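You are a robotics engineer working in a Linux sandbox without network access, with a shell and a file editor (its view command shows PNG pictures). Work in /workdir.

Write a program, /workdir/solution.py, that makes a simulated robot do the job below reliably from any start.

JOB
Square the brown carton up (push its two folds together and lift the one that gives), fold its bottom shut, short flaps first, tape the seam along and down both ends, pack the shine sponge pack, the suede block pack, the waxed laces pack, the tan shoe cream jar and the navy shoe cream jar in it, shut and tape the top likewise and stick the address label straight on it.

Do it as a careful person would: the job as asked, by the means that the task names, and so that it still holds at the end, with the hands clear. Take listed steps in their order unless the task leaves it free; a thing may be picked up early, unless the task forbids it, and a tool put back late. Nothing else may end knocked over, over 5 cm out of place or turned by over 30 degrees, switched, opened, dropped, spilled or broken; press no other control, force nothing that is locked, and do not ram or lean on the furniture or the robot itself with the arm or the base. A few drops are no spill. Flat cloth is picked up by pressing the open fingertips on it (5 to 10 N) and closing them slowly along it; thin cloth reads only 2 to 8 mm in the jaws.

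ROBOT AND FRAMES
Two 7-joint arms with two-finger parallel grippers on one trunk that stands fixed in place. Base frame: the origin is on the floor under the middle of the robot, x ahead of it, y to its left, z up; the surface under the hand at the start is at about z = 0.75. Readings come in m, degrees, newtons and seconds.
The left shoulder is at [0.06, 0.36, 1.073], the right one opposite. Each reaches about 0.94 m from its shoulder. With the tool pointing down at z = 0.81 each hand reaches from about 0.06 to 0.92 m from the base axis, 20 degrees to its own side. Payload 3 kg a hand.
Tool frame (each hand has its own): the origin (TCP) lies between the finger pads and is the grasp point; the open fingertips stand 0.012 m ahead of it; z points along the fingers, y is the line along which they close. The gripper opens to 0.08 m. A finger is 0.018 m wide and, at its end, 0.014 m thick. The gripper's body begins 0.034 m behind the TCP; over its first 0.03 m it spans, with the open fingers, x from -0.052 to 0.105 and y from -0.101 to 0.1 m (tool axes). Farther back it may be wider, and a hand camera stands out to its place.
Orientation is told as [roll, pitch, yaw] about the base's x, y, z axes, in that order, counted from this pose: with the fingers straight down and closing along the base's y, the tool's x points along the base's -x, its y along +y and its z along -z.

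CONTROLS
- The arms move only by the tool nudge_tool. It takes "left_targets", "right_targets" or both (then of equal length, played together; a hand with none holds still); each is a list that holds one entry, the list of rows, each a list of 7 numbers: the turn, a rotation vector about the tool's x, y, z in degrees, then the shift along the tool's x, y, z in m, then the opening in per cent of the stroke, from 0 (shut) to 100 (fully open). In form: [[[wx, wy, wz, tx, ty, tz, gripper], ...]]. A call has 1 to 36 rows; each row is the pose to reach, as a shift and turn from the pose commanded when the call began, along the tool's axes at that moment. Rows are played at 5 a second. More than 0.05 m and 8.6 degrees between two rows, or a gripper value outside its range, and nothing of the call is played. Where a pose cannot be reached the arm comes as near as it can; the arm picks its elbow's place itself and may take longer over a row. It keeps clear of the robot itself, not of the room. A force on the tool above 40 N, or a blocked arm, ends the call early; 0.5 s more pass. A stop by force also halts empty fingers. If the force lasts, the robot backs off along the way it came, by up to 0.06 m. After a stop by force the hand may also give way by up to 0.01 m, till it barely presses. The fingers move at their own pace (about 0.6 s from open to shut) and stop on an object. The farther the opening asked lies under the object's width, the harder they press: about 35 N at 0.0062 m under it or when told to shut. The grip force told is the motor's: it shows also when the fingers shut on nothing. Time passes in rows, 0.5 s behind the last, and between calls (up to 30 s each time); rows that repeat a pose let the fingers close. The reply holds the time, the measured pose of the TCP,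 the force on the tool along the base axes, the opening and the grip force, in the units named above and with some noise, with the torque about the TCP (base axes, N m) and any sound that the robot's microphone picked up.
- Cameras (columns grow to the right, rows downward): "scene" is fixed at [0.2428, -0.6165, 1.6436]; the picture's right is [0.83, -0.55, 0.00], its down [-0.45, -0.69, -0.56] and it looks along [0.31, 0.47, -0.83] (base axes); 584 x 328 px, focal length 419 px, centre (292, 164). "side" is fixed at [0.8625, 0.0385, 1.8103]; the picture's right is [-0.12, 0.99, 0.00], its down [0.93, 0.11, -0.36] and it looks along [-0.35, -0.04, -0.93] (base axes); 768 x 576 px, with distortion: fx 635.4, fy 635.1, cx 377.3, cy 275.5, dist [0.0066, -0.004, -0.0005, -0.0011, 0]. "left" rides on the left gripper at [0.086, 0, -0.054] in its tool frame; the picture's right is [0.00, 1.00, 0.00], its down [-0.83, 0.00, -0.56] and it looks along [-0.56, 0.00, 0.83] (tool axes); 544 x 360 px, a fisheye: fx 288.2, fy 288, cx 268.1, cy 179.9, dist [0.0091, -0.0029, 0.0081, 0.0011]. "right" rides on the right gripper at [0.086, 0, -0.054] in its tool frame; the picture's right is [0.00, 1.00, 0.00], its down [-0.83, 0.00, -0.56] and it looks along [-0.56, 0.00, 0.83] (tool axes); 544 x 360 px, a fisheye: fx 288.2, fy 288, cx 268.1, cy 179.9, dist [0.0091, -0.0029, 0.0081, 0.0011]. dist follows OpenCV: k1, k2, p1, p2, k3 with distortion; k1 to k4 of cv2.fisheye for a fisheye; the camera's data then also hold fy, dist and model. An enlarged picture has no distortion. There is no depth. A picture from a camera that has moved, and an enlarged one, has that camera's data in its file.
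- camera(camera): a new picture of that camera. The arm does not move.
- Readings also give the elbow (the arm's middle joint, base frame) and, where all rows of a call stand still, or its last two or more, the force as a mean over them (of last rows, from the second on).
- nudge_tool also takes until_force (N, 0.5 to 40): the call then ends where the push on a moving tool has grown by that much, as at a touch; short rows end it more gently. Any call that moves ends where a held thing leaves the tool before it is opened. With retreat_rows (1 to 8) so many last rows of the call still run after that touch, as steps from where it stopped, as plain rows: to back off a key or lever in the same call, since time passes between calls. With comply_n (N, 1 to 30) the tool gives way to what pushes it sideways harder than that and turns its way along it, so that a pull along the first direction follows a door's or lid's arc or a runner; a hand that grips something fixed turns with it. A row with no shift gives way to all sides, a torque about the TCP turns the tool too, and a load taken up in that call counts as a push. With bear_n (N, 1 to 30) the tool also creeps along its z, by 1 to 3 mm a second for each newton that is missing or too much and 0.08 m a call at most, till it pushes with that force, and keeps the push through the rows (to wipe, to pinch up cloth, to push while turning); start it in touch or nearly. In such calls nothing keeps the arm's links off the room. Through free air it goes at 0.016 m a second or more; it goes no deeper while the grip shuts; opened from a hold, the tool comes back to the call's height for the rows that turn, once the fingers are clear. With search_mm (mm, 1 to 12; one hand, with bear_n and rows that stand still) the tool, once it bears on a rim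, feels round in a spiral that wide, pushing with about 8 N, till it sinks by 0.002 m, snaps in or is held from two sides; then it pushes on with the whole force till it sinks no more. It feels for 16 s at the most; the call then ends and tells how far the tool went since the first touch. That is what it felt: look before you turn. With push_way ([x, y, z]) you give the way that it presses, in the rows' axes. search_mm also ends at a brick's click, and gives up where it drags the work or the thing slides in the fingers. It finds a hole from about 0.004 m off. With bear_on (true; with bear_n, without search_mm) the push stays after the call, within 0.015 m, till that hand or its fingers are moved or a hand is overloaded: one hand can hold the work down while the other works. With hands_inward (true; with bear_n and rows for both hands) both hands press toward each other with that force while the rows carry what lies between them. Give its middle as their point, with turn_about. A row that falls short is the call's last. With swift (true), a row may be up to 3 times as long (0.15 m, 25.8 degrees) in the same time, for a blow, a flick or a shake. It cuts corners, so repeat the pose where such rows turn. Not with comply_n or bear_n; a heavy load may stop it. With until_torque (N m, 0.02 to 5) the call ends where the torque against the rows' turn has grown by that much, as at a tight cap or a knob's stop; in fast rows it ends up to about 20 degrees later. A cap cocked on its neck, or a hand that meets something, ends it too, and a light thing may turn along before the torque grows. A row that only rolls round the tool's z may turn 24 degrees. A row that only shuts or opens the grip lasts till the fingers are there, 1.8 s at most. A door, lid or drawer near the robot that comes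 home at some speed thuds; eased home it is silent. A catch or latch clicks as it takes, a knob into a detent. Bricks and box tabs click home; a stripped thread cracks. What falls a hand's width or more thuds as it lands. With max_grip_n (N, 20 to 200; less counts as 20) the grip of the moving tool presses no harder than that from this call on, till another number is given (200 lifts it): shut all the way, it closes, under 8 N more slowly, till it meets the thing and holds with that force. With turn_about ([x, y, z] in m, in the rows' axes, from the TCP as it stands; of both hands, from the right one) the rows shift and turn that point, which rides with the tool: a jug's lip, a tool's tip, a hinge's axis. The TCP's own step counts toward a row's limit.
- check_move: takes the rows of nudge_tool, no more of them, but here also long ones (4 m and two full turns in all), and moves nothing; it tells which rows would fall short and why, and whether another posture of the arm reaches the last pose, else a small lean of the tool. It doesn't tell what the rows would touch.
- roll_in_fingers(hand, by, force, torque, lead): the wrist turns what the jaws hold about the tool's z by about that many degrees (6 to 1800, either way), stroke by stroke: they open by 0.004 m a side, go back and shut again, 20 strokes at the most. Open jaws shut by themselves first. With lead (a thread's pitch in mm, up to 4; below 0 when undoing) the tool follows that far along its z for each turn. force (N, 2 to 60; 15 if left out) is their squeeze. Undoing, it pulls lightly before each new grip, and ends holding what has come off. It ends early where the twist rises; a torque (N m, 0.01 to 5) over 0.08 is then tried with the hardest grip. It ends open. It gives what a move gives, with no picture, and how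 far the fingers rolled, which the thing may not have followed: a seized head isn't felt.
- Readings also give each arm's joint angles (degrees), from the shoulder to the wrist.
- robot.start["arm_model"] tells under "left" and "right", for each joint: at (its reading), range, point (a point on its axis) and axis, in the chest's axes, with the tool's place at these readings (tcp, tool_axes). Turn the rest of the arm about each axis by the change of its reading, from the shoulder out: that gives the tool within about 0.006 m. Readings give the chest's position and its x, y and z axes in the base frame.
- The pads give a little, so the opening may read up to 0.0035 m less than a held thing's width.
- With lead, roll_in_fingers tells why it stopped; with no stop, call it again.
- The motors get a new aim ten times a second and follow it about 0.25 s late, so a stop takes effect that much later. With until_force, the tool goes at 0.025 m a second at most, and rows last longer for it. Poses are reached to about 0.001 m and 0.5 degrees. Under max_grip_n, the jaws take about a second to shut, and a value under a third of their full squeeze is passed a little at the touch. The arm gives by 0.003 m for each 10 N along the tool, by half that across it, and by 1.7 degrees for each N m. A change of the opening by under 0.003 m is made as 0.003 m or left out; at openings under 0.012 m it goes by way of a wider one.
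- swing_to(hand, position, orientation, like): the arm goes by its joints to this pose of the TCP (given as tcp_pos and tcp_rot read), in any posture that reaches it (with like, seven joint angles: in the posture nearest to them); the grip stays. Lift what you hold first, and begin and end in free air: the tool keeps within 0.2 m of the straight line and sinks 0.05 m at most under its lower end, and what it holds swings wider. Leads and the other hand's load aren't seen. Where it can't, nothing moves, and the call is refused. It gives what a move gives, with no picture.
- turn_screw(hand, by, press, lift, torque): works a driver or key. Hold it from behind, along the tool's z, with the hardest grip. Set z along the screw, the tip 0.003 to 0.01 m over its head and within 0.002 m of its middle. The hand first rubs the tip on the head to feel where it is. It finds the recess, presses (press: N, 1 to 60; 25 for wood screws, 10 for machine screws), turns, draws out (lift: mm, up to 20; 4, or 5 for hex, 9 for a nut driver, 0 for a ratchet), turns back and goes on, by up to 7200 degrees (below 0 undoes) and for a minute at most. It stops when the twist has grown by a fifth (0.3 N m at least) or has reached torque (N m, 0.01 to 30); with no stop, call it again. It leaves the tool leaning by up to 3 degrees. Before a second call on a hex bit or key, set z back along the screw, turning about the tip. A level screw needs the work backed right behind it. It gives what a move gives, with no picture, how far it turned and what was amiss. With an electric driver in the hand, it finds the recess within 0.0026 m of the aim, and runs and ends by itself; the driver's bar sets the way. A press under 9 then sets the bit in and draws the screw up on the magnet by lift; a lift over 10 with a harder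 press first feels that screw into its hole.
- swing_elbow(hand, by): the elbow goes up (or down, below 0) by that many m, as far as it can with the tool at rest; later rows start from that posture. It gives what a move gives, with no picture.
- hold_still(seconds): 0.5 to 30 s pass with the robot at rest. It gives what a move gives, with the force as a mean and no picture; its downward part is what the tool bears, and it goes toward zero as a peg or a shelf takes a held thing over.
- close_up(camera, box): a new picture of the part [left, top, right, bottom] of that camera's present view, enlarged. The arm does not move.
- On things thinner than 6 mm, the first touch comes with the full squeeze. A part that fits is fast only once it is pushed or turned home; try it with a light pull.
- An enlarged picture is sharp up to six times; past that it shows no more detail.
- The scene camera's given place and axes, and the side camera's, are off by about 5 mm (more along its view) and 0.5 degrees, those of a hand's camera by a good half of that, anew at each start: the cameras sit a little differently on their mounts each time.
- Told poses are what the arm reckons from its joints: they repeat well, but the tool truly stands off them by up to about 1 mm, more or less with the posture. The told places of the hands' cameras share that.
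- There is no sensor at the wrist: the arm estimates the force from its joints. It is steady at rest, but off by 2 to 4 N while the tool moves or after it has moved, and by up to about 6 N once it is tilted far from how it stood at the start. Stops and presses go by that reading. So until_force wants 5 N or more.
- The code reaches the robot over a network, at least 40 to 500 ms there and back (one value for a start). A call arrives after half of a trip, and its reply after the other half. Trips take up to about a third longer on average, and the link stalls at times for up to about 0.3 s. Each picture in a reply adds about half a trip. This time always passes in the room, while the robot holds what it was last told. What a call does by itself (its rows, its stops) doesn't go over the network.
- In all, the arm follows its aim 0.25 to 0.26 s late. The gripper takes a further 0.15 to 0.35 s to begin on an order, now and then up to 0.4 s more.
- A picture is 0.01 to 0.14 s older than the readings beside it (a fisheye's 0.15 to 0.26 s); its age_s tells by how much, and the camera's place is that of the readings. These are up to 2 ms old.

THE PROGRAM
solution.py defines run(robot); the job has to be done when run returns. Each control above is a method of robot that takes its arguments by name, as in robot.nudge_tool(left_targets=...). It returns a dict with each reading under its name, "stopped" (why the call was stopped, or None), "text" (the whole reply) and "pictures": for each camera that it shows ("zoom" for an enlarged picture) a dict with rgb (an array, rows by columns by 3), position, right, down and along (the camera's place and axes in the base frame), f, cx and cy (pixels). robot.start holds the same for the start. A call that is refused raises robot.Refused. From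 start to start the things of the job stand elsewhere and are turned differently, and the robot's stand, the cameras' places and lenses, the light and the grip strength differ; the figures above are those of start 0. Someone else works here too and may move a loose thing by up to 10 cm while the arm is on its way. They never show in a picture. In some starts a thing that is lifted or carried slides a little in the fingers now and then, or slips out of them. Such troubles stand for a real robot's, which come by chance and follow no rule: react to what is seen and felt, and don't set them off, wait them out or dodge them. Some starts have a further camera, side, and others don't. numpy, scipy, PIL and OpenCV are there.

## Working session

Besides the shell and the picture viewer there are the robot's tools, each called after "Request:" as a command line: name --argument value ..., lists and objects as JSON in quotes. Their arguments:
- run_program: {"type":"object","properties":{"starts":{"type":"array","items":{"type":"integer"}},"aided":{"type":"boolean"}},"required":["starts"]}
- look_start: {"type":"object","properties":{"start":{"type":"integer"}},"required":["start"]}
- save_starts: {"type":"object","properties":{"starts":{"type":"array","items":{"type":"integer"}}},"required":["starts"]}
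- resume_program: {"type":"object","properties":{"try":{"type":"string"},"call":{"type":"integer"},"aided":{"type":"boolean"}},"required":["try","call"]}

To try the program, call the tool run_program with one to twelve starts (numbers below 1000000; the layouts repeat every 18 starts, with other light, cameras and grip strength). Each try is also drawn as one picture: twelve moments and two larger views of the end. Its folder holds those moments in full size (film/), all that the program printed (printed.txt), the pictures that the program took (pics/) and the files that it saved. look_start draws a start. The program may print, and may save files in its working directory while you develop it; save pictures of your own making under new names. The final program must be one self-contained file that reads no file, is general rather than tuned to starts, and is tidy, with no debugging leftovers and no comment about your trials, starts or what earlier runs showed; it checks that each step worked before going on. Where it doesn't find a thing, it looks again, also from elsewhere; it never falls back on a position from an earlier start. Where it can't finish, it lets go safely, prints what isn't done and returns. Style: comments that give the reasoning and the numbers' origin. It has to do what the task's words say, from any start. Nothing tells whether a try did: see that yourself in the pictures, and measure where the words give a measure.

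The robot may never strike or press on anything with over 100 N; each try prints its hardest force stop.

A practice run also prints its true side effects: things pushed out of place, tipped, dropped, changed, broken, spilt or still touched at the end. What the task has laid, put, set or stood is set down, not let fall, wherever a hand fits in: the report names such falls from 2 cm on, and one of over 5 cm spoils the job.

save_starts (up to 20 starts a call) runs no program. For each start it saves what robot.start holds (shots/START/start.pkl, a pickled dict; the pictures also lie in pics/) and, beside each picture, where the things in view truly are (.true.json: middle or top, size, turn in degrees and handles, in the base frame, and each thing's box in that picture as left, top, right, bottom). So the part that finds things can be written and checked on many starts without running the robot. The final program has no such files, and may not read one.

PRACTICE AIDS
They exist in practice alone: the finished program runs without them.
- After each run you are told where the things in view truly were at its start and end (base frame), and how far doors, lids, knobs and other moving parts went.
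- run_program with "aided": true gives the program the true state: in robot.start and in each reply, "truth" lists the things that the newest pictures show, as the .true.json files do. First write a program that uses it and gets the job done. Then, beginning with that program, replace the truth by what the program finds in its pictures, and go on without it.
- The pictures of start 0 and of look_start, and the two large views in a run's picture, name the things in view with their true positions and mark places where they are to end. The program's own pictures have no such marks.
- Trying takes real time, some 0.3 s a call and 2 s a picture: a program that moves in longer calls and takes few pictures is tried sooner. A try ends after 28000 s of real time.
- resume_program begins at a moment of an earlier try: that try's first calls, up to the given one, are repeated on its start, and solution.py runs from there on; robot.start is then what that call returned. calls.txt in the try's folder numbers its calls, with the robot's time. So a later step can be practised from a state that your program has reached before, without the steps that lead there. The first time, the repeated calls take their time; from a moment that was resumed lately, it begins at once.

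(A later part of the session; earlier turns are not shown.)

```bash
cd /workdir; cat src/b_see.py
```

```text
# ---------------------------------------------------------------------------------------------
# The things, as lists of convex solids (arrays of corners). Sizes are those of the products.
# ---------------------------------------------------------------------------------------------

TABLE = 0.75
BOARD_TOP = TABLE + 0.009
CARD, FLAP = 0.004, 0.086           # the card's thickness; a flap from its crease to its free edge
HALF_U, HALF_W = 0.122, 0.087       # from the carton's middle to the middle of a short and a long wall
FLAT_LEN, TUBE_LEN = 0.41, 0.273    # the flat from fold to fold, and from flap edge to flap edge
LID_FILLED, LID_UPTURNED = 0.853, 0.9385    # the shut top, upright and standing on the other flaps
LABEL_Z, LABEL_SIZE = 0.834, (0.114, 0.076)
SIGNS = V(*[(i, j, k) for i in (-1, 1) for j in (-1, 1) for k in (-1, 1)])
RING = V(*[(cosd(a), sind(a), 0) for a in range(0, 360, 18)])


def box_axes(yaw):
    """w across the carton (or along any other thing), u square to it on its left."""
    return heading(yaw), heading(yaw + 90)


def block(middle, a, b, c):
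    """The solid that reaches by +-a, +-b and +-c from its middle."""
    return middle + SIGNS @ np.array([a, b, c])


def slab(x, y, yaw, size, top, height):
    w, u = box_axes(yaw)
    return block(V(x, y, top - height / 2), w * size[0] / 2, u * size[1] / 2, Z * height / 2)


def drum(middle, radius, low, high):
    return np.vstack([at(middle, z) + RING * radius for z in (low, high)])


def lying_tube(x, y, yaw, skew):
    """The carton on a long wall whose middle is (x, y), with the short walls risen by skew (2 is flat)."""
    w, u = box_axes(yaw)
    short = 0.085 * (Z * sind(skew) - u * cosd(skew))
    thick = CARD * (1 - ramp(skew, 10, 30) / 2)
    walls = block(V(x, y, TABLE + thick) + short, w * TUBE_LEN / 2, u * 0.12, short)
    return [np.vstack([walls + Z * thick, walls - Z * thick, walls + u * CARD * sind(skew), walls - u * CARD * sind(skew)])]


def standing_tube(lid, x, y, yaw, skew, *flaps):
    """flaps: how far the near, far, right and left one are turned in (0 upright, 90 shut)."""
    w, u = box_axes(yaw)
    d = w * sind(skew) - u * cosd(skew)         # along the short walls
    n = u * sind(skew) + w * cosd(skew)
    c, eaves = V(x, y, 0), lid - CARD
    solids = [np.vstack([block(at(c, (TABLE + eaves) / 2), u * (HALF_U + k) - u * 0.0005, d * (HALF_W - k) - d * 0.0005, Z * (eaves - TABLE) / 2)
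                         for k in (CARD / 2, -CARD / 2)])]
    creases = [(at(c + s * d * HALF_W, lid - 0.002), u * 0.119, -s * w) for s in (-1, 1)]
    creases += [(at(c + s * u * HALF_U, lid - 0.006), d * 0.083, -s * n) for s in (-1, 1)]
    for (crease, half, inward), angle in zip(creases, flaps):
        out = inward * sind(angle) + Z * cosd(angle)
        solids.append(block(crease + out * FLAP / 2, half, out * FLAP / 2, (inward * cosd(angle) - Z * sind(angle)) * CARD / 2))
    return solids


def gun_reds(x, y, yaw):
    """The red handle and hub of the gun lying on its side, with the handle's middle at (x, y)."""
    w, u = box_axes(yaw)
    handle, hub = V(x, y, 0) + w * 0.006, V(x, y, 0) + w * 0.13 + u * 0.027
    return [slab(*handle[:2], yaw, (0.128, 0.02), 0.801, 0.028), drum(hub, 0.036, 0.811, 0.812)]


def hand_solids(p, R, width):
    """A hand's two fingers, its body with the camera, and its wrist, with 2 mm to spare."""
    fingers = [V(*[(x, s * (width / 2 + y), z) for x in (-0.011, 0.011) for y, z in
                   ((-0.002, 0.014), (0.016, 0.014), (0.03, -0.012), (0.032, -0.04), (-0.002, -0.04))]) for s in (-1, 1)]
    body = block(V(0, 0, -0.07), X * 0.034, Y * 0.104, Z * 0.038)
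    rest = [block(V(0.028, 0, -0.062), X * 0.08, Y * 0.03, Z * 0.02), drum(V(0, 0, 0), 0.06, -0.27, -0.1)]
    return [p + solid @ R.T for solid in fingers + [body] + rest]


class Kind(NamedTuple):
    """A sort of thing. Its pose is (x, y, yaw) and whatever else its shape takes."""
    name: str
    colour: str
    shape: object
    top: float              # height of its top
    steps: tuple            # for each part of the pose, a step that the fit can bridge; 0 if it is fixed
    turn: float             # how far its yaw is sought round the expected one
    looks: tuple            # where it is looked at from, then from where if it was not found
    most: object = None     # see Finder
    size: tuple = None      # length, width and height of goods


# A viewpoint: the hand, how far left of the thing it aims, the camera's azimuth from the thing, its
# angle off the vertical and its distance. The carton is seen from two sides that are 100 degrees apart.
BOTH_HANDS = ((('left', 0, 128, 36, 0.46), ('right', 0, -128, 36, 0.46)),
              (('left', 0.17, 165, 22, 0.5), ('right', -0.17, -165, 22, 0.5)))
ONE_HAND = {h: (((h, 0, 180, 30, 0.28),), ((h, 0, 180, 5, 0.4),), ((h, 0, 90 * SIDE[h], 28, 0.4),)) for h in HANDS}


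def board(name, h, size):
    def shape(x, y, yaw, scale):
        return [slab(x, y, yaw, V(*size) * scale, BOARD_TOP, 0.001)]
    return Kind(name, 'board', shape, BOARD_TOP, (0.008, 0.008, 3, 0.02), 12, ONE_HAND[h], size=size)


def standing(lid):
    return Kind('the carton', 'card', partial(standing_tube, lid), lid, (0.015, 0.015, 6, 5, 0, 0, 0, 0), 18, BOTH_HANDS)


def label_at(z, looks):
    def shape(x, y, yaw):
        return [slab(x, y, yaw, LABEL_SIZE, z, 0)]
    return Kind('the address label', 'white', shape, z, (0.008, 0.008, 6), 12, looks)


def good(name, colour, size, foot=BOARD_TOP):
    """A pack, or a jar if it is as long as wide. Only a jar's lid is sure to have its colour all round."""
    top = foot + size[2]

    def pack(x, y, yaw):
        return [slab(x, y, yaw, size, top, size[2])]

    def jar(low, x, y, yaw):
        return [drum(V(x, y, 0), size[0] / 2, low, top)]

    if size[0] > size[1]:
        return Kind(name, colour, pack, top, (0.007, 0.007, 15), 90, ONE_HAND['left'], None, size)
    return Kind(name, colour, partial(jar, top - 0.012), top, (0.007, 0.007, 0), 0, ONE_HAND['left'], partial(jar, foot), size)


BOARDS = {'left': board('the board with the order', 'left', (0.225, 0.23)),
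          'right': board('the board with the tools', 'right', (0.36, 0.28))}
LYING = Kind('the carton', 'card', lying_tube, TABLE + 0.08, (0.02, 0.02, 8, 6), 16, BOTH_HANDS)
UPTURNED, UPRIGHT = standing(LID_UPTURNED), standing(LID_FILLED)
GUN = Kind('the tape gun', 'red', gun_reds, 0.8, (0.008, 0.008, 5), 20, ONE_HAND['right'])
LABEL_FED, LABEL_LAID = label_at(LABEL_Z, ONE_HAND['right']), label_at(LID_FILLED + 0.002, BOTH_HANDS)
GOODS = (good('the shine sponge pack', 'red', (0.1, 0.048, 0.036)),
         good('the suede block pack', 'yellow', (0.07, 0.04, 0.026)),
         good('the waxed laces pack', 'green', (0.09, 0.03, 0.022)),
         good('the tan shoe cream jar', 'tan', (0.049, 0.049, 0.04)),
         good('the navy shoe cream jar', 'navy', (0.049, 0.049, 0.04)))


# ---------------------------------------------------------------------------------------------
# Seeing: a thing is found by fitting the outline of its solids to its colour in the pictures
# ---------------------------------------------------------------------------------------------

# Colour is taken as (ln R/G, ln G/B), which shade does not change. Each entry: the hue of that
# pair and how far off it may be (degrees), and the least and the most strength.
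COLOURS = {'card': (56, 17, 0.2, 0.62), 'red': (2, 16, 0.38, 9), 'yellow': (79, 13, 0.5, 9),
           'green': (152, 32, 0.22, 9), 'tan': (47, 15, 0.5, 9), 'navy': (-111, 30, 0.2, 9)}
PLANE_F, PLANE_SIZE = 288, (800, 688)       # a flat picture that holds all of the fisheye's


def chroma(rgb):
    level = np.log(cv2.GaussianBlur(rgb.astype(np.float32), (0, 0), 0.7) + 4)
    return level[..., :2] - level[..., 1:], level[..., 1]


def camera_rays(picture, pixels):
    """Unit rays in the fisheye's own axes."""
    xy = (pixels - V(picture['cx'], picture['cy'])) / V(picture['f'], picture['fy'])
    drawn = np.linalg.norm(xy, axis=-1, keepdims=True) + 1e-9
    angle = drawn
    for _ in range(6):
        angle = drawn / np.polyval(np.r_[picture['dist'][::-1], 1], angle ** 2)
    return np.concatenate([xy / drawn * np.sin(angle), np.cos(angle)], -1)


def camera_pose(picture, mount):
    axes = Rotation.from_matrix(np.column_stack([picture[k] for k in ('right', 'down', 'along')])).as_matrix()
    return V(*picture['position']) + axes @ mount[3:], axes @ Rotation.from_rotvec(mount[:3]).as_matrix()


def rays_meet(one, a, other, b, mount):
    """For rays a of one picture and b of another: by how much they miss, how far off and how high."""
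    (p, A), (q, B) = camera_pose(one, mount), camera_pose(other, mount)
    a, b = a @ A.T, b @ B.T
    square = np.cross(a, b)
    size = (square ** 2).sum(1) + 1e-9
    far = (np.cross(q - p, b) * square).sum(1) / size
    return square @ (q - p) / np.sqrt(size), far, p[2] + far * a[:, 2]


class Lens:
    """What is the same in all pictures of one hand's camera: distortion, colour cast, mount error."""

    def __init__(self, picture):
        x, y = np.meshgrid(*[(np.arange(n) - n / 2) / PLANE_F for n in PLANE_SIZE])
        r = np.hypot(x, y) + 1e-9
        angle = np.arctan(r)
        scale = angle * np.polyval(np.r_[picture['dist'][::-1], 1], angle ** 2) / r
        self.map = np.dstack([picture['cx'] + picture['f'] * x * scale, picture['cy'] + picture['fy'] * y * scale]).astype(np.float32)
        # Each pixel of the flat picture counts for the part of a real one that it shows.
        self.weight = (angle / r * np.cos(angle) ** 2 * self.flatten(np.ones(picture['rgb'].shape[:2]))).astype(np.float32)
        self.mount, self.pairs = np.zeros(6), []
        # Table, floor and robot are grey and fill most of a view from high up: that gives the cast.
        tones = chroma(picture['rgb'])[0].reshape(-1, 2)
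        self.cast = np.zeros(2, np.float32)
        for near in (0.2, 0.1):
            self.cast = np.median(tones[np.linalg.norm(tones - self.cast, axis=1) < near], axis=0)

    def flatten(self, image):
        return cv2.remap(image.astype(np.float32), self.map, None, cv2.INTER_LINEAR)

    def match(self, pictures, beyond):
        """Pair up spots that show in two pictures. Only those on the table (x over `beyond`) are
        used, as the floor's pattern repeats itself."""
        sift, spots = cv2.SIFT_create(contrastThreshold=0.02, enable_precise_upscale=True), []
        for picture in pictures:
            grey = cv2.normalize(cv2.cvtColor(picture['rgb'], cv2.COLOR_RGB2GRAY), None, 0, 255, cv2.NORM_MINMAX)
            points, marks = sift.detectAndCompute(grey, None)
            rays = camera_rays(picture, V(*[p.pt for p in points]))
            origin, axes = camera_pose(picture, self.mount)
            x = origin[0] + (rays @ axes[0]) * (BOARD_TOP - origin[2]) / (rays @ axes[2])
            keep = (x > beyond) & (V(*[p.size for p in points]) < 12)
            spots.append((picture, rays[keep], marks[keep]))
        for (one, a, marks_a), (other, b, marks_b) in itertools.combinations(spots, 2):
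            if min(len(a), len(b)) < 3 or norm(V(*one['position']) - other['position']) < 0.05:
                continue
            best = [m for m, n in cv2.BFMatcher().knnMatch(marks_a, marks_b, k=2) if m.distance < 0.85 * n.distance]
            a, b = a[[m.queryIdx for m in best]], b[[m.trainIdx for m in best]]
            gap, far, z = rays_meet(one, a, other, b, self.mount)
            keep = (abs(gap) < 0.015) & (far > 0.15) & (abs(z - 0.84) < 0.11)
            self.pairs.append((one, a[keep], other, b[keep]))

    def calibrate(self, depth):
        """The mount is off by some 3 mm and 0.3 degrees, which is too much for the jaws. Find the
        correction under which the rays to the paired spots meet. They tell little of the error
        along the view, so that one is given."""
        def misses(rest, spread):
            gaps = [np.divide(*rays_meet(*pair, np.r_[rest, depth])[:2]) / spread for pair in self.pairs]
            return np.concatenate(gaps + [rest[:3] / 0.005, rest[3:] / 0.003])

        for spread in (0.006, 0.0015):      # radians: the mount's error first, then half a pixel
            found = optimize.least_squares(misses, self.mount[:5], loss='cauchy', x_scale=0.003, args=(spread,))
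            self.mount = np.r_[found.x, depth]


class View:
    """One picture, with the solids that hide part of it (the robot's own hands)."""

    def __init__(self, picture, lens, hiding):
        self.picture, self.lens, self.hiding = picture, lens, hiding
        self.origin, self.axes = camera_pose(picture, lens.mount)
        self.known = lens.weight * (1 - self.cover(hiding))

    def anew(self):
        """The same picture after its lens was calibrated."""
        return View(self.picture, self.lens, self.hiding)

    def cover(self, solids, shrink=1):
        """The mask of the flat picture's pixels that these solids fill."""
        mask = np.zeros((PLANE_SIZE[1] // shrink, PLANE_SIZE[0] // shrink), np.uint8)
        for solid in solids:
            seen = (solid - self.origin) @ self.axes
            ahead = seen[:, 2] > 0.005
            if not ahead.all():             # cut off what lies behind the camera
                a, b = seen[ahead][:, None], seen[~ahead][None]
                seen = np.vstack([a[:, 0], (a + (b - a) * ((a[..., 2:] - 0.005) / (a[..., 2:] - b[..., 2:]))).reshape(-1, 3)])
            if len(seen):
                pixels = (seen[:, :2] / seen[:, 2:] * PLANE_F + V(*PLANE_SIZE) / 2 + 0.5) / shrink - 0.5
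                out = pixels - pixels.mean(0)       # the drawing adds half a pixel all round
                pixels -= out * 0.6 / (np.hypot(*out.T)[:, None] + 1)
                cv2.fillConvexPoly(mask, cv2.convexHull((pixels * 16).astype(np.int32)), 1, shift=4)
        return mask

    def strength(self, solid):
        """How strong the colour is where this solid shows; nan if it does not."""
        shown = self.cover([solid]) * self.known > 0
        strength = self.lens.flatten(np.linalg.norm(chroma(self.picture['rgb'])[0] - self.lens.cast, axis=-1))
        return np.median(strength[shown]) if shown.sum() > 30 else np.nan

    def votes(self, colour):
        """Per pixel of the flat picture: up to +1 for this colour, -1 against, 0 where nothing can be told."""
        tones, level = chroma(self.picture['rgb'])
        a, b = np.moveaxis(tones - self.lens.cast, -1, 0)
        strength = np.hypot(a, b)
        if colour == 'board':       # lighter than the grey around it
            grey = (strength < 0.2).astype(np.float32)
            around = cv2.GaussianBlur(level * grey, (0, 0), 5) / (cv2.GaussianBlur(grey, (0, 0), 5) + 1e-3)
            vote = np.clip((level - around) / 0.08, -1, 1) * grey
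        elif colour == 'white':     # the label is far lighter than all else near it
            vote = np.clip(np.minimum((level - np.percentile(level, 99) + 0.3) / 0.1, (0.24 - strength) / 0.05), -1, 1)
        else:
            hue, spread, least, most = COLOURS[colour]
            off = abs(wrap(np.degrees(np.arctan2(b, a)) - hue))
            vote = np.clip(np.minimum((spread - off) / 5, (strength - least) / 0.06), -1, 1)
            vote = np.minimum(vote, np.clip((most - strength) / 0.06, 0, 1)) * np.clip((np.exp(level) - 10) / 10, 0.1, 1)
        return self.lens.flatten(cv2.GaussianBlur(vote, (0, 0), 1.2)) * self.known, self.known


class Finder:
    """Fits a shape to one colour in a few views at once. A thing that has the colour only in part
    is fitted with a second shape as well, the least and the most of it."""

    def __init__(self, views, colour, shape, most=None):
        self.views, self.shape, self.most = views, shape, most
        self.maps = {1: [view.votes(colour) for view in views]}
        small = (PLANE_SIZE[0] // 4, PLANE_SIZE[1] // 4)
        self.maps[4] = [[16 * cv2.resize(m, small, interpolation=cv2.INTER_AREA) for m in pair] for pair in self.maps[1]]

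    def score(self, pose, shrink):
        total = 0.0
        for solids in [shape(*pose) for shape in (self.shape, self.most) if shape]:
            for view, (votes, _) in zip(self.views, self.maps[shrink]):
                mask = view.cover(solids, shrink)
                x, y, w, h = cv2.boundingRect(mask)
                total += float(np.einsum('ij,ij', votes[y:y + h, x:x + w], mask[y:y + h, x:x + w]))
        return total

    def refine(self, pose, steps, usual=None, shrinks=(4, 1, 1)):
        """Climb to the best fit. Parts with no step stay; with `usual`, a part that the pictures
        leave open keeps to that value, at the price of 20 pixels for being one step off."""
        pose, steps = V(*pose), V(*steps)
        free = np.eye(len(pose))[steps > 0] * steps

        def cost(change, shrink):
            tried = pose + change @ free
            held = 0 if usual is None else np.nansum(((tried - usual) / np.where(steps > 0, steps, 1)) ** 2)
            return 20 * held - self.score(tried, shrink)

        for size, shrink in zip((1.0, 0.4, 0.15), shrinks):
            start = np.vstack([np.zeros(len(free)), np.eye(len(free)) * size])
            found = optimize.minimize(cost, start[0], args=(shrink,), method='Nelder-Mead', options=dict(
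                initial_simplex=start - start.mean(0), xatol=0.03 * shrink, fatol=np.inf, maxfev=70 * len(free)))
            pose = pose + found.x @ free
        return pose

    def quality(self, pose):
        """How well the outline parts the colour from the rest: 1 at best, 0 or less where nothing is."""
        solids, sums = self.shape(*pose), np.zeros((2, 2))
        for view, maps in zip(self.views, self.maps[1]):
            mask = view.cover(solids)
            bands = mask - cv2.erode(mask, np.ones((11, 11))), cv2.dilate(mask, np.ones((11, 11))) - mask
            sums += [[(m * band).sum() for m in maps] for band in bands]
        inside, outside = sums[:, 0] / (sums[:, 1] + 100)
        return (inside - outside) / 2

    def search(self, poses, steps):
        """The best fit that starts from any of these poses."""
        ranked = sorted(poses, key=lambda pose: -self.score(pose, 4))
        starts = []
        for pose in ranked[:60]:
            if len(starts) < 3 and all(norm(V(*pose[:2]) - other[:2]) > 2.5 * steps[0] for other in starts):
                starts.append(V(*pose))
        return self.refine(max((self.refine(start, steps, None, (4, 4)) for start in starts), key=self.quality), steps)


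class Seen:
    """A thing as it was seen: c is its place, w and u are its axes."""

    def __init__(self, kind, finder, pose):
        self.kind, self.finder, self.pose, self.top = kind, finder, pose, kind.top
        self.c, self.yaw, self.rest = at(pose, 0), pose[2], pose[3:]
        self.w, self.u = box_axes(self.yaw)
        self.quality = finder.quality(pose)

    def __bool__(self):
        """A true outline fits with 0.6 to 0.8, less under glare or in shade."""
        return bool(self.quality > 0.4)


def fit(kind, views, guess, reach, turn=None):
    """The best fit of a thing within `reach` of the guessed pose."""
    finder, turn = Finder(views, kind.colour, kind.shape, kind.most), turn or kind.turn
    step = 2 * kind.steps[0]
    offsets = np.arange(-(reach // step), reach // step + 1) * step
    yaws = np.linspace(-turn, turn, 2 * math.ceil(turn / (3 * kind.steps[2])) + 1) if kind.steps[2] else [0]
    poses = [(guess[0] + dx, guess[1] + dy, guess[2] + yaw, *guess[3:]) for dx in offsets for dy in offsets for yaw in yaws]
    pose = finder.search(poses, kind.steps)
    if kind in (UPTURNED, UPRIGHT):
        # Try each flap in each of its states. One that the outline does not show keeps the
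        # expected state: 300 pixels are a third of the least that a flap adds when it does show.
        for i in range(4, 8):
            pose[i] = max((guess[i], -45, 0, 50, 90), key=lambda angle: 300 * (angle == guess[i])
                          + finder.score(np.r_[pose[:i], angle, pose[i + 1:]], 1))
        pose = finder.refine(pose, (0.004, 0.004, 2, 3, 8, 8, 8, 8), np.r_[[np.nan] * 3, pose[3:]])
    return Seen(kind, finder, pose)


class Eyes:
    """Takes the hand cameras to where they see well, and finds things with them."""

    CAMERA_AT, CAMERA_TILT = V(0.086, 0, -0.054), 34        # in the tool frame

    def __init__(self, rig):
        self.rig, self.lenses = rig, {}

    def view(self, h):
        rig = self.rig
        picture = rig.robot.camera(camera=h)['pictures'][h]
        if h not in self.lenses:
            self.lenses[h] = Lens(picture)
        hiding = [solid for k in HANDS for solid in hand_solids(rig.pos(k), rig.axes(k), rig.width(k))[:3 if k == h else 5]]
        return View(picture, self.lenses[h], hiding)

    def aim(self, target, h, aside, azimuth, down, far):
        """Go to a viewpoint or, if it is out of reach, to one more toward the shoulder."""
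        target = target + Y * aside
        home = math.degrees(math.atan2(*(SHOULDER[h] - target)[1::-1]))
        for nearer in (0, 0.1, 0.2, 0.35, 0.5, 1):
            side, tilt = heading(azimuth + wrap(home - azimuth) * nearer), down + max(0, 40 - down) * nearer
            R = hand(leaning(side, tilt - self.CAMERA_TILT), side)
            p = target + (side * sind(tilt) + Z * cosd(tilt)) * far - R @ self.CAMERA_AT
            if any(True for _ in postures(h, p, R, 45)):
                break
        self.rig.swing(h, p, R, 45)

    def look(self, target, viewpoints):
        """The hand that is nearer to the work clears off first."""
        for viewpoint in sorted(viewpoints, key=lambda viewpoint: norm(self.rig.p[viewpoint[0]] - target)):
            self.aim(target, *viewpoint)
        return [self.view(viewpoint[0]) for viewpoint in viewpoints]

    def find(self, *guesses, reach=0.13):
        """Find a thing that should be as one of the guesses (kind, pose) says; `reach` allows for its
        being moved by 0.1 m. If it is not there, look from elsewhere and seek it farther off."""
        kind, guess = guesses[0]
        flaps_up = 0.02 * (kind in (UPTURNED, UPRIGHT))
        views = []
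        for count, viewpoints in enumerate(kind.looks, 1):
            views += self.look(at(guess, kind.top + flaps_up), viewpoints)
            fits = [fit(k, views, pose, reach + 0.08 * (count - 1), min(90, k.turn * count)) for k, pose in guesses]
            best = max(fits, key=lambda seen: seen.quality)
            if best:
                return best
        raise Failed(f'{kind.name} was not found')

    def confirm(self, seen, *hands):
        """A last look from where the hands are. Returns the thing as seen from there. An unmoved thing
        fits within 0.005 m of where it was."""
        kind = seen.kind
        finder = Finder([self.view(h) for h in hands], kind.colour, kind.shape, kind.most)
        steps = np.r_[0.008, 0.008, min(3, kind.steps[2]), np.zeros(len(seen.rest))]
        now = Seen(kind, finder, finder.refine(seen.pose, steps))
        if norm(now.c - seen.c) > 0.01 or abs(now.yaw - seen.yaw) > 5 or now.quality < 0.1:
            raise Moved(f'{kind.name} has moved')
        return now


def tape_shows(box, views, ends):
    """Tape is a stronger brown than card, by 0.25 to 0.8. Compare spots along the seam, and 0.02 m
    down the given ends, with the card on both sides of them."""
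    spots = [(at(box.c + box.u * along, box.top), box.u * 0.02, Z) for along in (-0.09, -0.03, 0.03, 0.09)]
    spots += [(at(box.c + s * box.u * (HALF_U + CARD / 2), box.top - 0.022), Z * 0.012, s * box.u) for s in ends]

    def contrast(view, middle, half):
        left, on, right = (view.strength(block(middle + box.w * across, half, box.w * 0.01, 0 * Z)) for across in (-0.05, 0, 0.05))
        return on - (left + right) / 2

    return all(any(unit(view.origin - middle) @ facing > 0.2 and contrast(view, middle, half) > 0.2 for view in views)
               for middle, half, facing in spots)
```

```bash
cd /workdir; head -c 29000 src/c_moves.py
```

```text
# ---------------------------------------------------------------------------------------------
# From the flat to a square tube that stands on its head
# ---------------------------------------------------------------------------------------------

def slide_flat(rig, eyes, flat, to):
    """Press the shut fingertips of both hands on the flat and drag it to `to`, square to the robot."""
    lean = 15 * ramp(flat.c[0], 0.62, 0.72)         # far out, the wrists lean back to reach
    low = TABLE + 0.014 + TIP + FINGER_THICK * sind(lean)

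    def poses(c, yaw, z):
        w, u = box_axes(yaw)
        return {h: (at(c + w * 0.08 + u * along, z), hand(leaning(-w, lean), SIDE[h] * u), 0)
                for h, along in zip(HANDS, (0.045, -0.17))}

    rig.swing_both(poses(flat.c, flat.yaw, TABLE + 0.2), 50)
    rig.go(**poses(flat.c, flat.yaw, low + 0.05), hold=2)
    eyes.confirm(flat, *HANDS)
    rig.go(**poses(flat.c, flat.yaw, low + 0.001), step=0.015)
    rig.go(left=(), right=(), hold=8, bear_n=8)
    rig.go(**{h: (at(p, rig.p[h][2]), R) for h, (p, R, _) in poses(to, 0, low).items()}, step=0.008, turn=2, bear_n=8)
    rig.go(**{h: (rig.p[h] + Z * 0.12,) for h in HANDS})


def open_flat(rig, eyes, flat, x_end):
    """The left fingertips stand against the left fold and the right ones push the right fold, which
    gives: it rises on an arc whose radius is the short wall (0.17 m), and they lift it along that."""
    x, y_fold = flat.c[0], flat.c[1] + 0.12
    R = {h: hand(-Z, SIDE[h] * Y) for h in HANDS}

    def poses(skew, x, squeeze, under, shift):
        """squeeze: how far the right tips aim into the fold; under: how far they lie below it;
        shift: how far the carton has come to the right."""
        # The left wall rises toward the left hand, which leans away from it and steps up off the table.
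        tip = V(x, y_fold + 0.006 - shift, TABLE + 0.002 + 0.009 * ramp(skew, 50, 62))
        leant = rot(X, -8 * ramp(skew, 48, 58) - 12 * ramp(skew, 62, 74)) @ R['left']
        corner = at(tip, TABLE + CARD)
        if skew > 40:       # then the wall rests on the fingertip or on the gripper's back
            wall = Y * sind(skew) + Z * cosd(skew)
            gap = max((corner + wall * CARD - q) @ wall for q in (tip, tip + leant @ V(-0.043, 0, -0.052)))
            corner -= Y * gap / sind(skew)
        else:
            corner -= Y * CARD * skew / 40
        fold = corner - Y * (0.24 + 0.17 * cosd(skew) + CARD * sind(skew)) + Z * (0.17 * sind(skew) - CARD * cosd(skew))
        push = fold + Y * (squeeze - under * math.tan(math.radians(max(0, skew - 90)))) - Z * under
        push[2] = max(push[2], TABLE + 0.0095 + (0.002 * (skew - 2) if skew < 6 else 0))
        edge = V(-FINGER_HALF, 0, TIP)
        return {'left': (tip - leant @ edge, leant), 'right': (push - R['right'] @ edge, R['right'])}

    # 0.006 m outside the folds; the right tips stay over the edge of the board beside them.
    beside = {'left': V(x, y_fold + FINGER_HALF + 0.006, TABLE + 0.002 + TIP),
              'right': V(x, y_fold - FLAT_LEN - FINGER_HALF - 0.006, TABLE + 0.0095 + TIP)}
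    rig.swing_both({h: (beside[h] + Z * 0.2, R[h]) for h in HANDS}, 55)
    rig.go(**{h: (beside[h] + Z * 0.05, R[h], 60) for h in HANDS}, hold=1)
    eyes.confirm(flat, *HANDS)
    rig.go(**{h: (beside[h],) for h in HANDS}, step=0.015)
    rig.go(right=(beside['right'] + Y * 0.012,), step=0.004)
    # First by friction alone, just so far that the fold stays ajar.
    rig.go(**poses(2, x, 0.0127, 0.002, 0), step=0.002, hold=1)
    rig.follow([poses(a, x, 0.0127 * (1 - ramp(a, 10, 55)), 0.002, 0) for a in np.r_[2.7:6:0.7, 6:30:1.6, 30:54:2]])
    rig.wait(2)
    rig.follow([poses(a, x, 0, 0.002, 0) for a in np.arange(50, 13, -4)])
    # Then with the tips under the fold, past square, and held there so that the creases set. On the
    # way the tube comes to the right, for the left hand's lean, and out to where it will be picked up.
    rig.go(right=[(beside['right'] + Z * 0.025,), (beside['right'] + Z * 0.002,)], step=0.01)
    rig.follow([poses(a, x + (x_end - x) * ramp(a, 60, 95), 0.01 * ramp(a, 7, 12) * (1 - ramp(a, 12, 55)),
                      0.014 + 0.008 * ramp(a, 70, 90), min(0.11, 0.17 * (1 - cosd(a))) * ramp(a, 30, 45))
                for a in np.r_[8:16:1, 16:40:2, 40:106.1:1.5]])
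    rig.wait(6)
    rig.follow([poses(a, x_end, 0, 0.022, 0.11) for a in np.arange(106, 44, -3)])
    rig.go(left=[(rig.p['left'] + Z * 0.02,), (rig.p['left'] + V(0, 0.02, 0.25),)],
           right=[(rig.p['right'] + V(0, -0.01, 0.03),), (rig.p['right'] + V(0, -0.02, 0.15),)])


def stand_up(rig, eyes, tube, to):
    """With level fingers, pinch the upper long flap at the near end, which is the carton's bottom.
    Lift the tube, let it come to hang and stand it under `to`."""
    skew = tube.rest[0]
    edge = at(tube.c - tube.w * TUBE_LEN / 2 + tube.u * (0.055 - 0.17 * cosd(skew)), TABLE + 0.006 + 0.17 * sind(skew))
    grip = edge + tube.w * 0.027
    level = hand(heading(-15 * ramp(-edge[1], 0.1, 0.22)), -Y)      # near its own shoulder the arm needs a slant
    hanging, R = rot(Y, 90) @ level, rot(Z, tube.yaw) @ level
    rig.park('left')
    rig.swing('right', at(grip + tube.w * 0.08, 1.08), hanging, 40)
    eyes.confirm(tube, 'right')
    rig.go(right=[(grip - tube.w * 0.04 + Z * 0.1, R, 70), (grip - tube.w * 0.052,)])
    rig.go(right=(grip,), step=0.02)
    rig.go(right=(grip, R, 0), hold=3)
    rig.expect('right', CARD, 'the flap')
    try:
        rig.go(right=(grip + Z * 0.1,), step=0.015, hold=2)
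        rig.go(right=(at(to, TABLE + 0.31), rot(Y, 100) @ level), turn=4, hold=3)     # 10 degrees more for the flap's bend
        rig.go(right=(at(to, TABLE + TUBE_LEN - 0.027), hanging), step=0.008, hold=3)
    except Failed:
        if rig.holds('right', CARD):
            rig.set_down('right')
        raise
    rig.go(right=[(None, None, 40)] * 4 + [(rig.p['right'] + Z * 0.12,)], step=0.02)


def flap_grips(c, yaw, skew, z, opening=None):
    """Both hands upright over the middles of the short flaps."""
    w, u = box_axes(yaw)
    return {h: (at(c, z) + SIDE[h] * u * HALF_U, hand(-Z, u * cosd(skew) - w * sind(skew)), opening) for h in HANDS}


def carry_open(rig, eyes, box, to, to_yaw, square_at=None):
    """Pinch both short flaps and slide the carton to its place. With square_at, a place with room
    around it, shear it there first: from 48 degrees past square, its creases spring back to square."""
    c, yaw, skew, z = box.c, box.yaw, box.rest[0], box.top + 0.058
    rig.swing_both(flap_grips(c, yaw, skew, z + 0.12), 45)
    rig.go(**flap_grips(c, yaw, skew, z + 0.06, 50), hold=1)
    eyes.confirm(box, *HANDS)
    rig.go(**flap_grips(c, yaw, skew, z), step=0.02)
    rig.go(**flap_grips(c, yaw, skew, z, 0), hold=3)
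    for h in HANDS:
        rig.expect(h, CARD, 'a short flap')
    lifted = z + 0.002          # takes the weight off, so that it slides without leaning
    if square_at is not None:
        past = 138 if skew < 90 else 90 - 2 * (skew - 90)
        rig.follow([flap_grips(c + (square_at - c) * ramp(k, 0, 0.4), yaw * (1 - k), skew + (past - skew) * k, lifted)
                    for k in np.linspace(0, 1, 22)[1:]])
        rig.wait(5)
        rig.follow([flap_grips(square_at, 0, a, lifted) for a in np.linspace(past, 90, 11)[1:]])
        c, yaw = square_at, 0
    rig.follow([flap_grips(c + (to - c) * k, yaw + (to_yaw - yaw) * k, 90, lifted) for k in np.linspace(0, 1, 15)]
               + [flap_grips(to, to_yaw, 90, z)])
    rig.follow([flap_grips(to, to_yaw, 90, z, 50)] * 3 + [flap_grips(to, to_yaw, 90, z + 0.1)], step=0.02)


# ---------------------------------------------------------------------------------------------
# Flaps. Both hands work opposite each other, so that the light carton does not slide away.
# ---------------------------------------------------------------------------------------------

def fold_short(rig, eyes, box):
    """The inner finger of each open hand pushes a short flap in and then under level, and holds it
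    there till the crease has set so far that it comes back to level only."""
    crease = box.top - 0.0065
    R = {'left': hand(-Z, box.w), 'right': hand(leaning(-box.w, 16 * ramp(box.c[0], 0.6, 0.66)), -box.w)}

    def poses(inset, up):
        """Of that finger's tip from the crease; its back is 0.054 m from the TCP."""
        return {h: (at(box.c + SIDE[h] * box.u * (HALF_U - inset + 0.054), crease + up) - R[h][:, 2] * TIP, R[h], 100) for h in HANDS}

    def along(way, **options):
        rig.follow([poses(*point) for point in way], **options)

    rig.swing_both(poses(-0.02, 0.14), 45)
    along([(-0.02, 0.11)], hold=2)
    eyes.confirm(box, *HANDS)
    along([(-0.02, 0.05)], step=0.02)       # any lower, and the gripper's body would land on the flap
    along([(-0.004, 0.05), (0.012, 0.048), (0.026, 0.036), (0.036, 0.018), (0.038, 0.0)], step=0.004)
    along([(0.038, -0.024), (0.036, -0.028), (0.032, -0.031)], step=0.003)
    rig.wait(5)
    along([(0.038, -0.02), (0.038, 0.04)], step=0.008)
    along([(0.0, 0.13)])


def on_long_flap(box, side, angle, out, lean, inside=False):
    """An open hand with its fingertips on the far (+1) or near (-1) flap, `out` from the crease,
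    while that is turned in by `angle`."""
    outward = side * box.w
    R = hand(leaning(outward, lean), outward)
    along = Z * cosd(angle) - outward * sind(angle)
    face = (outward * cosd(angle) + Z * sind(angle)) * (-1 if inside else 1)
    touch = at(box.c + outward * HALF_W, box.top - CARD / 2) + along * out + face * CARD / 2
    lead = R @ V(FINGER_HALF if inside else -FINGER_HALF, 0, TIP)
    if (angle < -lean) != inside:       # the flap's free edge meets the side of the fingers
        return touch + (along + R[:, 2]) * (FLAP - out) - lead, R, 100
    corner = min((R @ V(k * FINGER_HALF, 0, TIP) for k in (-1, 1)), key=lambda v: v @ face)
    return touch - lead + face * ((lead - corner) @ face), R, 100


def fold_long(rig, eyes, box):
    """Push both long flaps level and hold them. They spring back half way, which is enough for taping."""
    start, lean = -15, {'left': 0, 'right': 30}
    splay = max(0, start - box.rest[1] + 3)         # the near flap may hang outward; it then catches up

    def poses(angle, off=0.0, up=0.0):
        found = {}
        for h, a in (('left', angle), ('right', angle - splay * (1 - ramp(angle, start, 45)))):
            # The tips creep toward the crease, and the hands are staggered, so that they pass each other.
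            p, R, opening = on_long_flap(box, SIDE[h], a, 0.064 - 0.004 * ramp(a, -30, 0) - 0.014 * ramp(a, 30, 80), lean[h])
            found[h] = p + Z * up + SIDE[h] * (box.u * 0.035 + box.w * off), R, opening
        return found

    rig.swing_both(poses(start, 0.035, 0.13), 45)
    eyes.confirm(box, *HANDS)
    rig.go(**poses(start, 0.035), step=0.02)
    rig.go(**poses(start), step=0.007)
    rig.follow([poses(angle) for angle in np.linspace(start, 90, 27)])
    rig.wait(4)
    rig.go(**{h: (rig.p[h] + SIDE[h] * box.w * 0.03 + Z * 0.1,) for h in HANDS}, step=0.01)


def splay_near_flap(rig, eyes, box):
    """The gripper's body only gets deep enough into the carton with the near flap bent out of its way.
    The right hand holds the carton by a short flap meanwhile."""
    def pushing(angle, up=0.0):
        p, R, opening = on_long_flap(box, -1, angle, 0.058, 28, inside=True)
        return p + Z * up + box.u * (0.05 + 0.05 * ramp(up, 0.06, 0.13)), R, opening

    grip, R, _ = flap_grips(box.c + box.w * 0.03, box.yaw, 90, box.top + 0.06)['right']
    rig.swing('right', grip + Z * 0.12, R, 45)
    rig.swing('left', *pushing(0, 0.13)[:2], 60)
    rig.go(right=(grip + Z * 0.06, R, 50), hold=1)
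    eyes.confirm(box, 'right')
    rig.go(right=(grip,), step=0.02)
    rig.go(right=(grip, R, 0), hold=3)
    rig.expect('right', CARD, 'a short flap')
    rig.go(left=[pushing(10, 0.06), pushing(10)], step=0.02)
    rig.go(left=[pushing(angle) for angle in range(5, -86, -5)])
    rig.wait(3)
    rig.go(left=[pushing(-60), pushing(-35), pushing(-25, 0.06), pushing(-60, 0.17)], step=0.02)
    rig.go(right=[(grip, R, 50)] * 3 + [(grip + Z * 0.12,)], step=0.02)


# ---------------------------------------------------------------------------------------------
# The shut carton is too wide for the jaws, so it is clamped between the fingertips of both hands
# ---------------------------------------------------------------------------------------------

def carry_shut(rig, eyes, box, to):
    """Slide it to `to` and turn it square to the robot."""
    def poses(c, yaw, gap, up):
        u = box_axes(yaw)[1]
        out = HALF_U + CARD / 2 + FINGER_HALF + gap
        return {h: (at(c + SIDE[h] * u * out, box.top + up), hand(-Z, SIDE[h] * u), 100) for h in HANDS}

    c, yaw, clamp = box.c, box.yaw, -0.002          # about 7 N
    rig.swing_both(poses(c, yaw, 0.015, 0.13), 50)
    eyes.confirm(box, *HANDS)
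    rig.follow([poses(c, yaw, 0.015, 0.05), poses(c, yaw, 0.015, -0.022)], step=0.02)
    rig.go(**poses(c, yaw, clamp, -0.022), step=0.004, hold=1)
    rig.follow([poses(c + (to - c) * k, yaw * (1 - k), clamp, -0.018) for k in np.linspace(0, 1, 20)] + [poses(to, 0, clamp, -0.022)])
    rig.follow([poses(to, 0, 0.02, -0.022), poses(to, 0, 0.03, 0.12)], step=0.015)


def turn_over(rig, eyes, box):
    """Clamp the end walls, lift the carton and roll both wrists half a turn about its long axis."""
    def poses(roll, tilt, z, gap):
        """tilt: of the fingers from level; z: where they touch."""
        found = {}
        for h in HANDS:
            camera, inward = rot(box.u, roll) @ -Z, -SIDE[h] * box.u
            R = hand(inward * cosd(tilt) + camera * sind(tilt), camera)
            touch = at(box.c, z) - inward * (HALF_U + CARD / 2 + gap + FINGER_HALF * abs(sind(tilt)))
            found[h] = touch - R[:, 2] * TIP, R, 100
        return found

    # 0.09 m from the taped face is near its middle of mass. At `high` its corners (0.13 m out) clear
    # the table and the wrists clear the things beside it; lower down the wrists have to stay raised.
    before, after, high = box.top - 0.09, TABLE + 0.09, 0.96
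    clamp = -0.007          # about 11 N, so that it does not pivot on the fingertips
    stages = np.linspace(0, 1, 8)[1:]
    rig.swing_both(poses(0, 47, before + 0.16, 0.03), 40)
    eyes.confirm(box, *HANDS)
    rig.follow([poses(0, 47, before + 0.03, 0.02), poses(0, 47, before, 0.012)], step=0.02)
    rig.go(**poses(0, 47, before, clamp), step=0.004, hold=1)
    try:
        rig.go(**poses(0, 47, before + 0.04, clamp), step=0.01)
        rig.follow([poses(0, 47 - 37 * k, before + 0.04 + (high - before - 0.04) * k, clamp) for k in stages])
        rig.follow([poses(roll, 10 * cosd(roll), high, clamp) for roll in range(6, 181, 6)])
        rig.follow([poses(180, -10 - 16 * k, high + (after + 0.02 - high) * k, clamp) for k in stages])
        rig.go(**poses(180, -26, after, clamp), step=0.004, hold=1)
    except Failed:
        rig.set_down(*HANDS)
        raise
    rig.follow([poses(180, -26, after + 0.002, 0.012), poses(180, -26, after + 0.06, 0.03),
                poses(180, -60, after + 0.2, 0.08)], step=0.02)


# ---------------------------------------------------------------------------------------------
# The tape gun
# ---------------------------------------------------------------------------------------------

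HANDLE, ROLLER = 0.022, 0.014           # the handle's width and the roller's radius
# The handle is held 0.042 m ahead of its middle, as near to the heavy roll as the hand gets, with
# the fingers slanting by 27 degrees so that the camera clears the roll. In the axes of the gun as it
# lies (ahead, left, up), these are the TCP from the roller's middle and the tool's axes.
GUN_GRIP, GUN_HAND = V(-0.191, 0.031, 0), hand(X * sind(27) - Z * cosd(27), X)


def shift_gun(rig, eyes, gun, by):
    """Slide the gun to its left, held lightly by the top of its handle with an upright hand."""
    grip, R = at(gun.c + gun.w * 0.042, 0.809), hand(-Z, -gun.w)
    rig.swing('right', grip + Z * 0.2, R, 50)
    rig.go(right=(grip + Z * 0.08, R, 55), hold=1)
    eyes.confirm(gun, 'right')
    rig.reach('right', grip)
    rig.go(right=(grip, R, 0), hold=3)
    rig.expect('right', HANDLE, 'the tape gun')
    rig.go(right=(grip + gun.u * by,), step=0.007)
    rig.go(right=[(None, None, 45)] * 3 + [(grip + gun.u * by + Z * 0.2,)])


def take_gun(rig, eyes, gun):
    """Shut the jaws on the handle. Returns the gun as seen from there."""
    def grip():
        return at(gun.c + gun.w * 0.042, 0.791), rot(Z, gun.yaw) @ GUN_HAND

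    p, R = grip()
    rig.swing('right', p + Z * 0.2, R, 76)      # elbow out: the posture from which all of the seam is reached
    rig.go(right=(p + Z * 0.07, R, 45), hold=1)
    gun = eyes.confirm(gun, 'right')
    rig.reach('right', *grip())
    rig.go(right=(None, None, 0), hold=4)
    rig.expect('right', HANDLE, 'the tape gun')


def gun_slip(view, then, p, R):
    """How far the gun has slid along its handle and tipped about the jaws between two pictures. The
    first was taken with the tool at p, R; the camera rides with the tool, so the second is fitted
    as if it were taken from there too."""
    lying = R @ GUN_HAND.T

    def shape(slide, tip):
        return [p + (solid - V(0.042 - slide, 0, 0.791)) @ (lying @ rot(Y, tip)).T for solid in gun_reds(0, 0, 0)]

    views = then, View(dict(then.picture, rgb=view.picture['rgb']), then.lens, then.hiding)
    before, after = (Finder([v], 'red', shape).refine((0, 0), (0.005, 4)) for v in views)
    return after - before


def gun_pose(box, along, up, lean):
    """The tool's pose for the roller's middle over the seam. The gun points down and travels toward
    +u, with its handle leaning that way by `lean`."""
    ahead, side = leaning(box.u, lean), np.cross(Z, box.u)
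    axes = np.column_stack([ahead, np.cross(side, ahead), side])
    return at(box.c + box.u * along, box.top + up) + axes @ GUN_GRIP, axes @ GUN_HAND


def run_tape(rig, eyes, box):
    """Roll the tape on: up the right end wall, along the seam and down the left end wall, where the
    gun's steep lean brings the blade to cut it. The left hand holds the flaps down ahead of the roller."""
    end, ROUND, TAIL = HALF_U + CARD / 2, 0.003, 0.06       # ROUND: the radius of the carton's edges

    def pressed(along, up, facing, lean):
        """The roller pressed on with 8 N where the card faces so many degrees from up toward the travel.
        The arm gives 0.0003 m per N, and the gun 0.0013 more across the line from the jaws to the roller."""
        normal, travel = box.u * sind(facing) + Z * cosd(facing), box.u * cosd(facing) - Z * sind(facing)
        force = 8 * (normal - 0.25 * travel)
        along, up = V(along, up) + V(sind(facing), cosd(facing)) * (ROLLER + ROUND)
        p, R = gun_pose(box, along, up, lean)
        soft = unit(np.cross(box.w, at(box.c + box.u * along, box.top + up) - normal * ROUND - p))
        return p - 0.0003 * force - 0.0013 * soft * (soft @ force), R

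    # The open left hand comes down astride the seam, one finger on each flap.
    hold, R = at(box.c + box.u * 0.07, box.top), hand(leaning(box.u, 25), box.u)
    rig.swing('left', hold + Z * 0.18 + box.u * 0.03, R, 45)
    rig.go(left=(hold + Z * 0.09, R, 100), hold=1)
    eyes.confirm(box, 'left')
    rig.go(left=(hold + Z * 0.022,), step=0.008)
    rig.go(left=(hold + Z * 0.008,), step=0.002, hold=2)
    # The elbow is kept level throughout; left alone it would drift till a joint runs out.
    rig.elbow('right', 88)
    rig.go(right=gun_pose(box, -end - ROLLER - 0.015, -TAIL, -10), step=0.02)
    rig.go(right=pressed(ROUND - end, -TAIL, -90, -10), step=0.004, hold=2)
    rig.go(right=pressed(ROUND - end, -ROUND, -90, -10), step=0.004)
    rig.go(right=[pressed(ROUND - end, -ROUND, facing, 5 + facing / 6) for facing in range(-80, 1, 10)])
    rig.elbow('right', 86)
    rig.go(right=pressed(-0.03, -ROUND, 0, 5), step=0.005)
    rig.elbow('right', 86)
    # The tape holds the flaps now. The left hand makes way, and holds the carton by its far edge.
    rig.go(left=(hold + Z * 0.06 + box.u * 0.01,), step=0.015)
    hold, R = at(box.c + box.w * 0.074, box.top), hand(leaning(box.w, 25), box.w)
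    rig.go(left=[(hold + Z * 0.08 + box.u * 0.06 + box.w * 0.03, R), (hold + Z * 0.03,)])
    rig.go(left=(hold + Z * 0.008,), step=0.004, hold=2)
    rig.go(right=[pressed(along, -ROUND, 0, 5 + 35 * ramp(along, -0.03, end)) for along in np.linspace(-0.025, end - ROUND, 30)])
    rig.go(right=[gun_pose(box, end + 0.013, 0.013, 44), gun_pose(box, end + 0.021, 0.002, 50),
                  gun_pose(box, end + 0.021, -0.014, 54)], step=0.005, turn=3)
    rig.go(right=gun_pose(box, end + ROLLER - 0.011, -0.013, 54), step=0.003, hold=1)
    rig.go(right=gun_pose(box, end + ROLLER - 0.011, -0.056, 54), step=0.004, hold=1)
    rig.go(right=[gun_pose(box, end + ROLLER + 0.02, -0.056, 54), gun_pose(box, end + ROLLER + 0.02, 0.04, 40)], step=0.02)
    rig.go(left=[(hold + Z * 0.04 + box.w * 0.02,), (hold + V(0, 0.12, 0.07),)])
    rig.park('left')
    rig.go(right=gun_pose(box, -0.03, 0.06, 5))
    rig.elbow('right', 86)


def tape(rig, eyes, gun, box):
    """Fetch the gun, tape the seam and lay the gun back where it was, whatever happens."""
    take_gun(rig, eyes, gun)
    p, R, at_rest = rig.p['right'], rig.R['right'], eyes.view('right')
    route = [(p + Z * 0.04, R), (at(p, 1.08), R), gun_pose(box, -HALF_U - 0.06, 0.03, -10)]
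    try:
        rig.go(right=route[0], step=0.01)
        rig.go(right=route[1:], hold=1)
        rig.expect('right', HANDLE, 'the tape gun')
        slide, tip = gun_slip(eyes.view('right'), at_rest, p, R)
        if abs(slide) > 0.006 or abs(tip) > 4:      # 4 degrees take the tape 0.013 m off the seam
            raise Failed('the tape gun has slipped in the jaws')
        run_tape(rig, eyes, box)
    except Failed:
        rig.rise('left')
        rig.park('left')
        rig.go(right=(rig.p['right'] + Z * 0.1,), step=0.02)
        raise
    finally:
        if rig.width('right') > HANDLE / 2:
            rig.go(right=route[:0:-1])
            rig.elbow('right', 70)
            rig.go(right=route[0])
            rig.go(right=(p + Z * 0.001,), step=0.005, hold=1, until_force=10)
            rig.go(right=[(None, None, 45)] * 3 + [(p + Z * 0.2,)])


# ---------------------------------------------------------------------------------------------
# The goods and the label
# ---------------------------------------------------------------------------------------------

def pack(rig, eyes, thing, camera_yaw, box, across, foot):
    """Take a pack or a jar by its top and set it down in the carton, `across` from its middle and
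    with its foot at that height. The gripper's body nearly fills the carton: it enters with its jaws
    along the carton, and with its camera toward the wall that the thing is farther from."""
    length, width, height = thing.kind.size
    jar = length == width
    tilt, ahead, depth = (7, 0.003, 0.01) if jar else (0, 0.005, 0.016)     # depth: of the fingertips under its top

    def grip(c, toward, top):
        return at(c + toward * ahead, top + TIP - depth), hand(leaning(toward, tilt), toward)

    p, R = grip(thing.c, heading(camera_yaw), thing.top)
    rig.swing('left', at(p, 1.02), R, 50)
    rig.go(left=(p + Z * 0.06, R, min(100, (width + 0.024) / PER_CENT)), hold=1)
    now = eyes.confirm(thing, 'left')
    p, R = grip(now.c, heading(camera_yaw + now.yaw - thing.yaw), thing.top)
    rig.reach('left', p, R)
    rig.go(left=(p, R, 0), hold=5, max_grip_n=20)
    rig.expect('left', width, thing.kind.name)
    # It comes down 0.006 m farther from the camera's wall than it is to stand, for the body's sake.
    toward = box.w if jar else -box.w
    q, turned = grip(box.c + box.w * across, toward, foot + height)
    entry = q - box.w * 0.006
    try:
        rig.go(left=(p + Z * 0.05,), step=0.015)
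        rig.go(left=[(at(p, 1.02),), (at(entry, 1.02), turned)])
        rig.expect('left', width, thing.kind.name)
        eyes.confirm(box, 'left')
        rig.go(left=(entry + Z * 0.05,), step=0.02)
    except Failed:
        if rig.width('left') > width / 2:       # back to where it stood
            rig.go(left=[(at(rig.p['left'], 1.02),), (at(p, 1.02), R), (p + Z * 0.04,)])
            rig.go(left=(p,), step=0.005, until_force=8)
            rig.release()
        raise
    rig.go(left=[(entry + Z * 0.011,), (q + Z * 0.003,), (q,)], step=0.004, hold=1, until_force=10)
    rig.go(left=[(None, None, (width + 0.012) / PER_CENT)] * 4 + [(q + Z * 0.05,)], step=0.015)
    rig.go(left=(at(q, 1.02), None, 100), hold=1, max_grip_n=200)


def label_hand(ahead, pitch):
    """One pad over the other, on a plane that slopes down along `ahead` by `pitch`."""
    return hand(ahead * cosd(pitch) - Z * sind(pitch), np.cross(ahead, Z))


def take_label(rig, eyes, label):
    """The label's near end sticks out of the feeder. Pinch 0.018 m of it and peel it off upward."""
    def pinch():
        R = label_hand(label.w, 40)         # any flatter, and the gripper's body would touch the board
        return at(label.c - label.w * (LABEL_SIZE[0] / 2 - 0.018), LABEL_Z) - R[:, 2] * TIP, R

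    over = pinch()[0] + label.w * 0.05 + Z * 0.17, label_hand(label.w, 52)
    rig.swing('right', *over, 70)
    label = eyes.confirm(label, 'right')
    p, R = pinch()
    rig.go(right=[(p - label.w * 0.03 + Z * 0.05, R, 35), (p - label.w * 0.025,)])
    rig.go(right=(p,), step=0.01)
    p = p + Z * 0.013                       # the lower finger bends the end up into the jaws' slope
    rig.go(right=(p, R, 18), step=0.004)
    rig.go(right=(p, R, 0), hold=4)
    rig.go(right=(p + Z * 0.06,), step=0.005)
    rig.go(right=(over[0] + Z * 0.013, over[1]), step=0.02, hold=1)
    if Finder([eyes.view('right')], 'white', label.kind.shape).quality(label.pose) > 0.3:
        raise Failed('the label is still on the feeder')


def lay_label(rig, eyes, box, middle):
    """The label hangs from the jaws. Let its free end catch on the lid, draw the rest down after it
    along the carton, which keeps it straight, and slip the lower finger out from under it."""
    ahead = -box.u

    def pose(back, up, pitch):
        """Of the fingertips from where the free end is to lie."""
        R = label_hand(ahead, pitch)
        return at(middle + ahead * (0.06 - back), box.top + up) - R[:, 2] * TIP, R

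    rig.swing('right', *pose(0.065, 0.2, 45), 55)
    rig.go(right=pose(0.065, 0.1, 40), step=0.025, turn=5, hold=1)
    eyes.confirm(box, 'right')
    rig.go(right=[pose(0.068, 0.072, 40), pose(0.078, 0.05, 44), pose(0.086, 0.032, 54), pose(0.09, 0.02, 64)], step=0.004)
    rig.go(right=(None, None, 20), hold=4)
    rig.go(right=(rig.p['right'] - ahead * 0.025 + Z * 0.004,), step=0.004)
    rig.go(right=(rig.p['right'] + Z * 0.06,), step=0.01)


def press_label(rig, label, box):
    """Press it on in the middle and at both ends; 0.003 m of overtravel give about 12 N."""
    R = hand(-Z, -box.u)
    rig.swing('right', at(label.c, box.top + 0.15), R, 50)
    for along in (0, 0.038, -0.038):
        p = at(label.c + box.u * along, box.top + TIP)
        rig.go(right=(p + Z * 0.012, R, 25), step=0.03)
        rig.go(right=(p - Z * 0.003,), step=0.004, hold=3)
        rig.go(right=(p + Z * 0.012,), step=0.01)
    rig.go(right=(p + Z * 0.12,))
```

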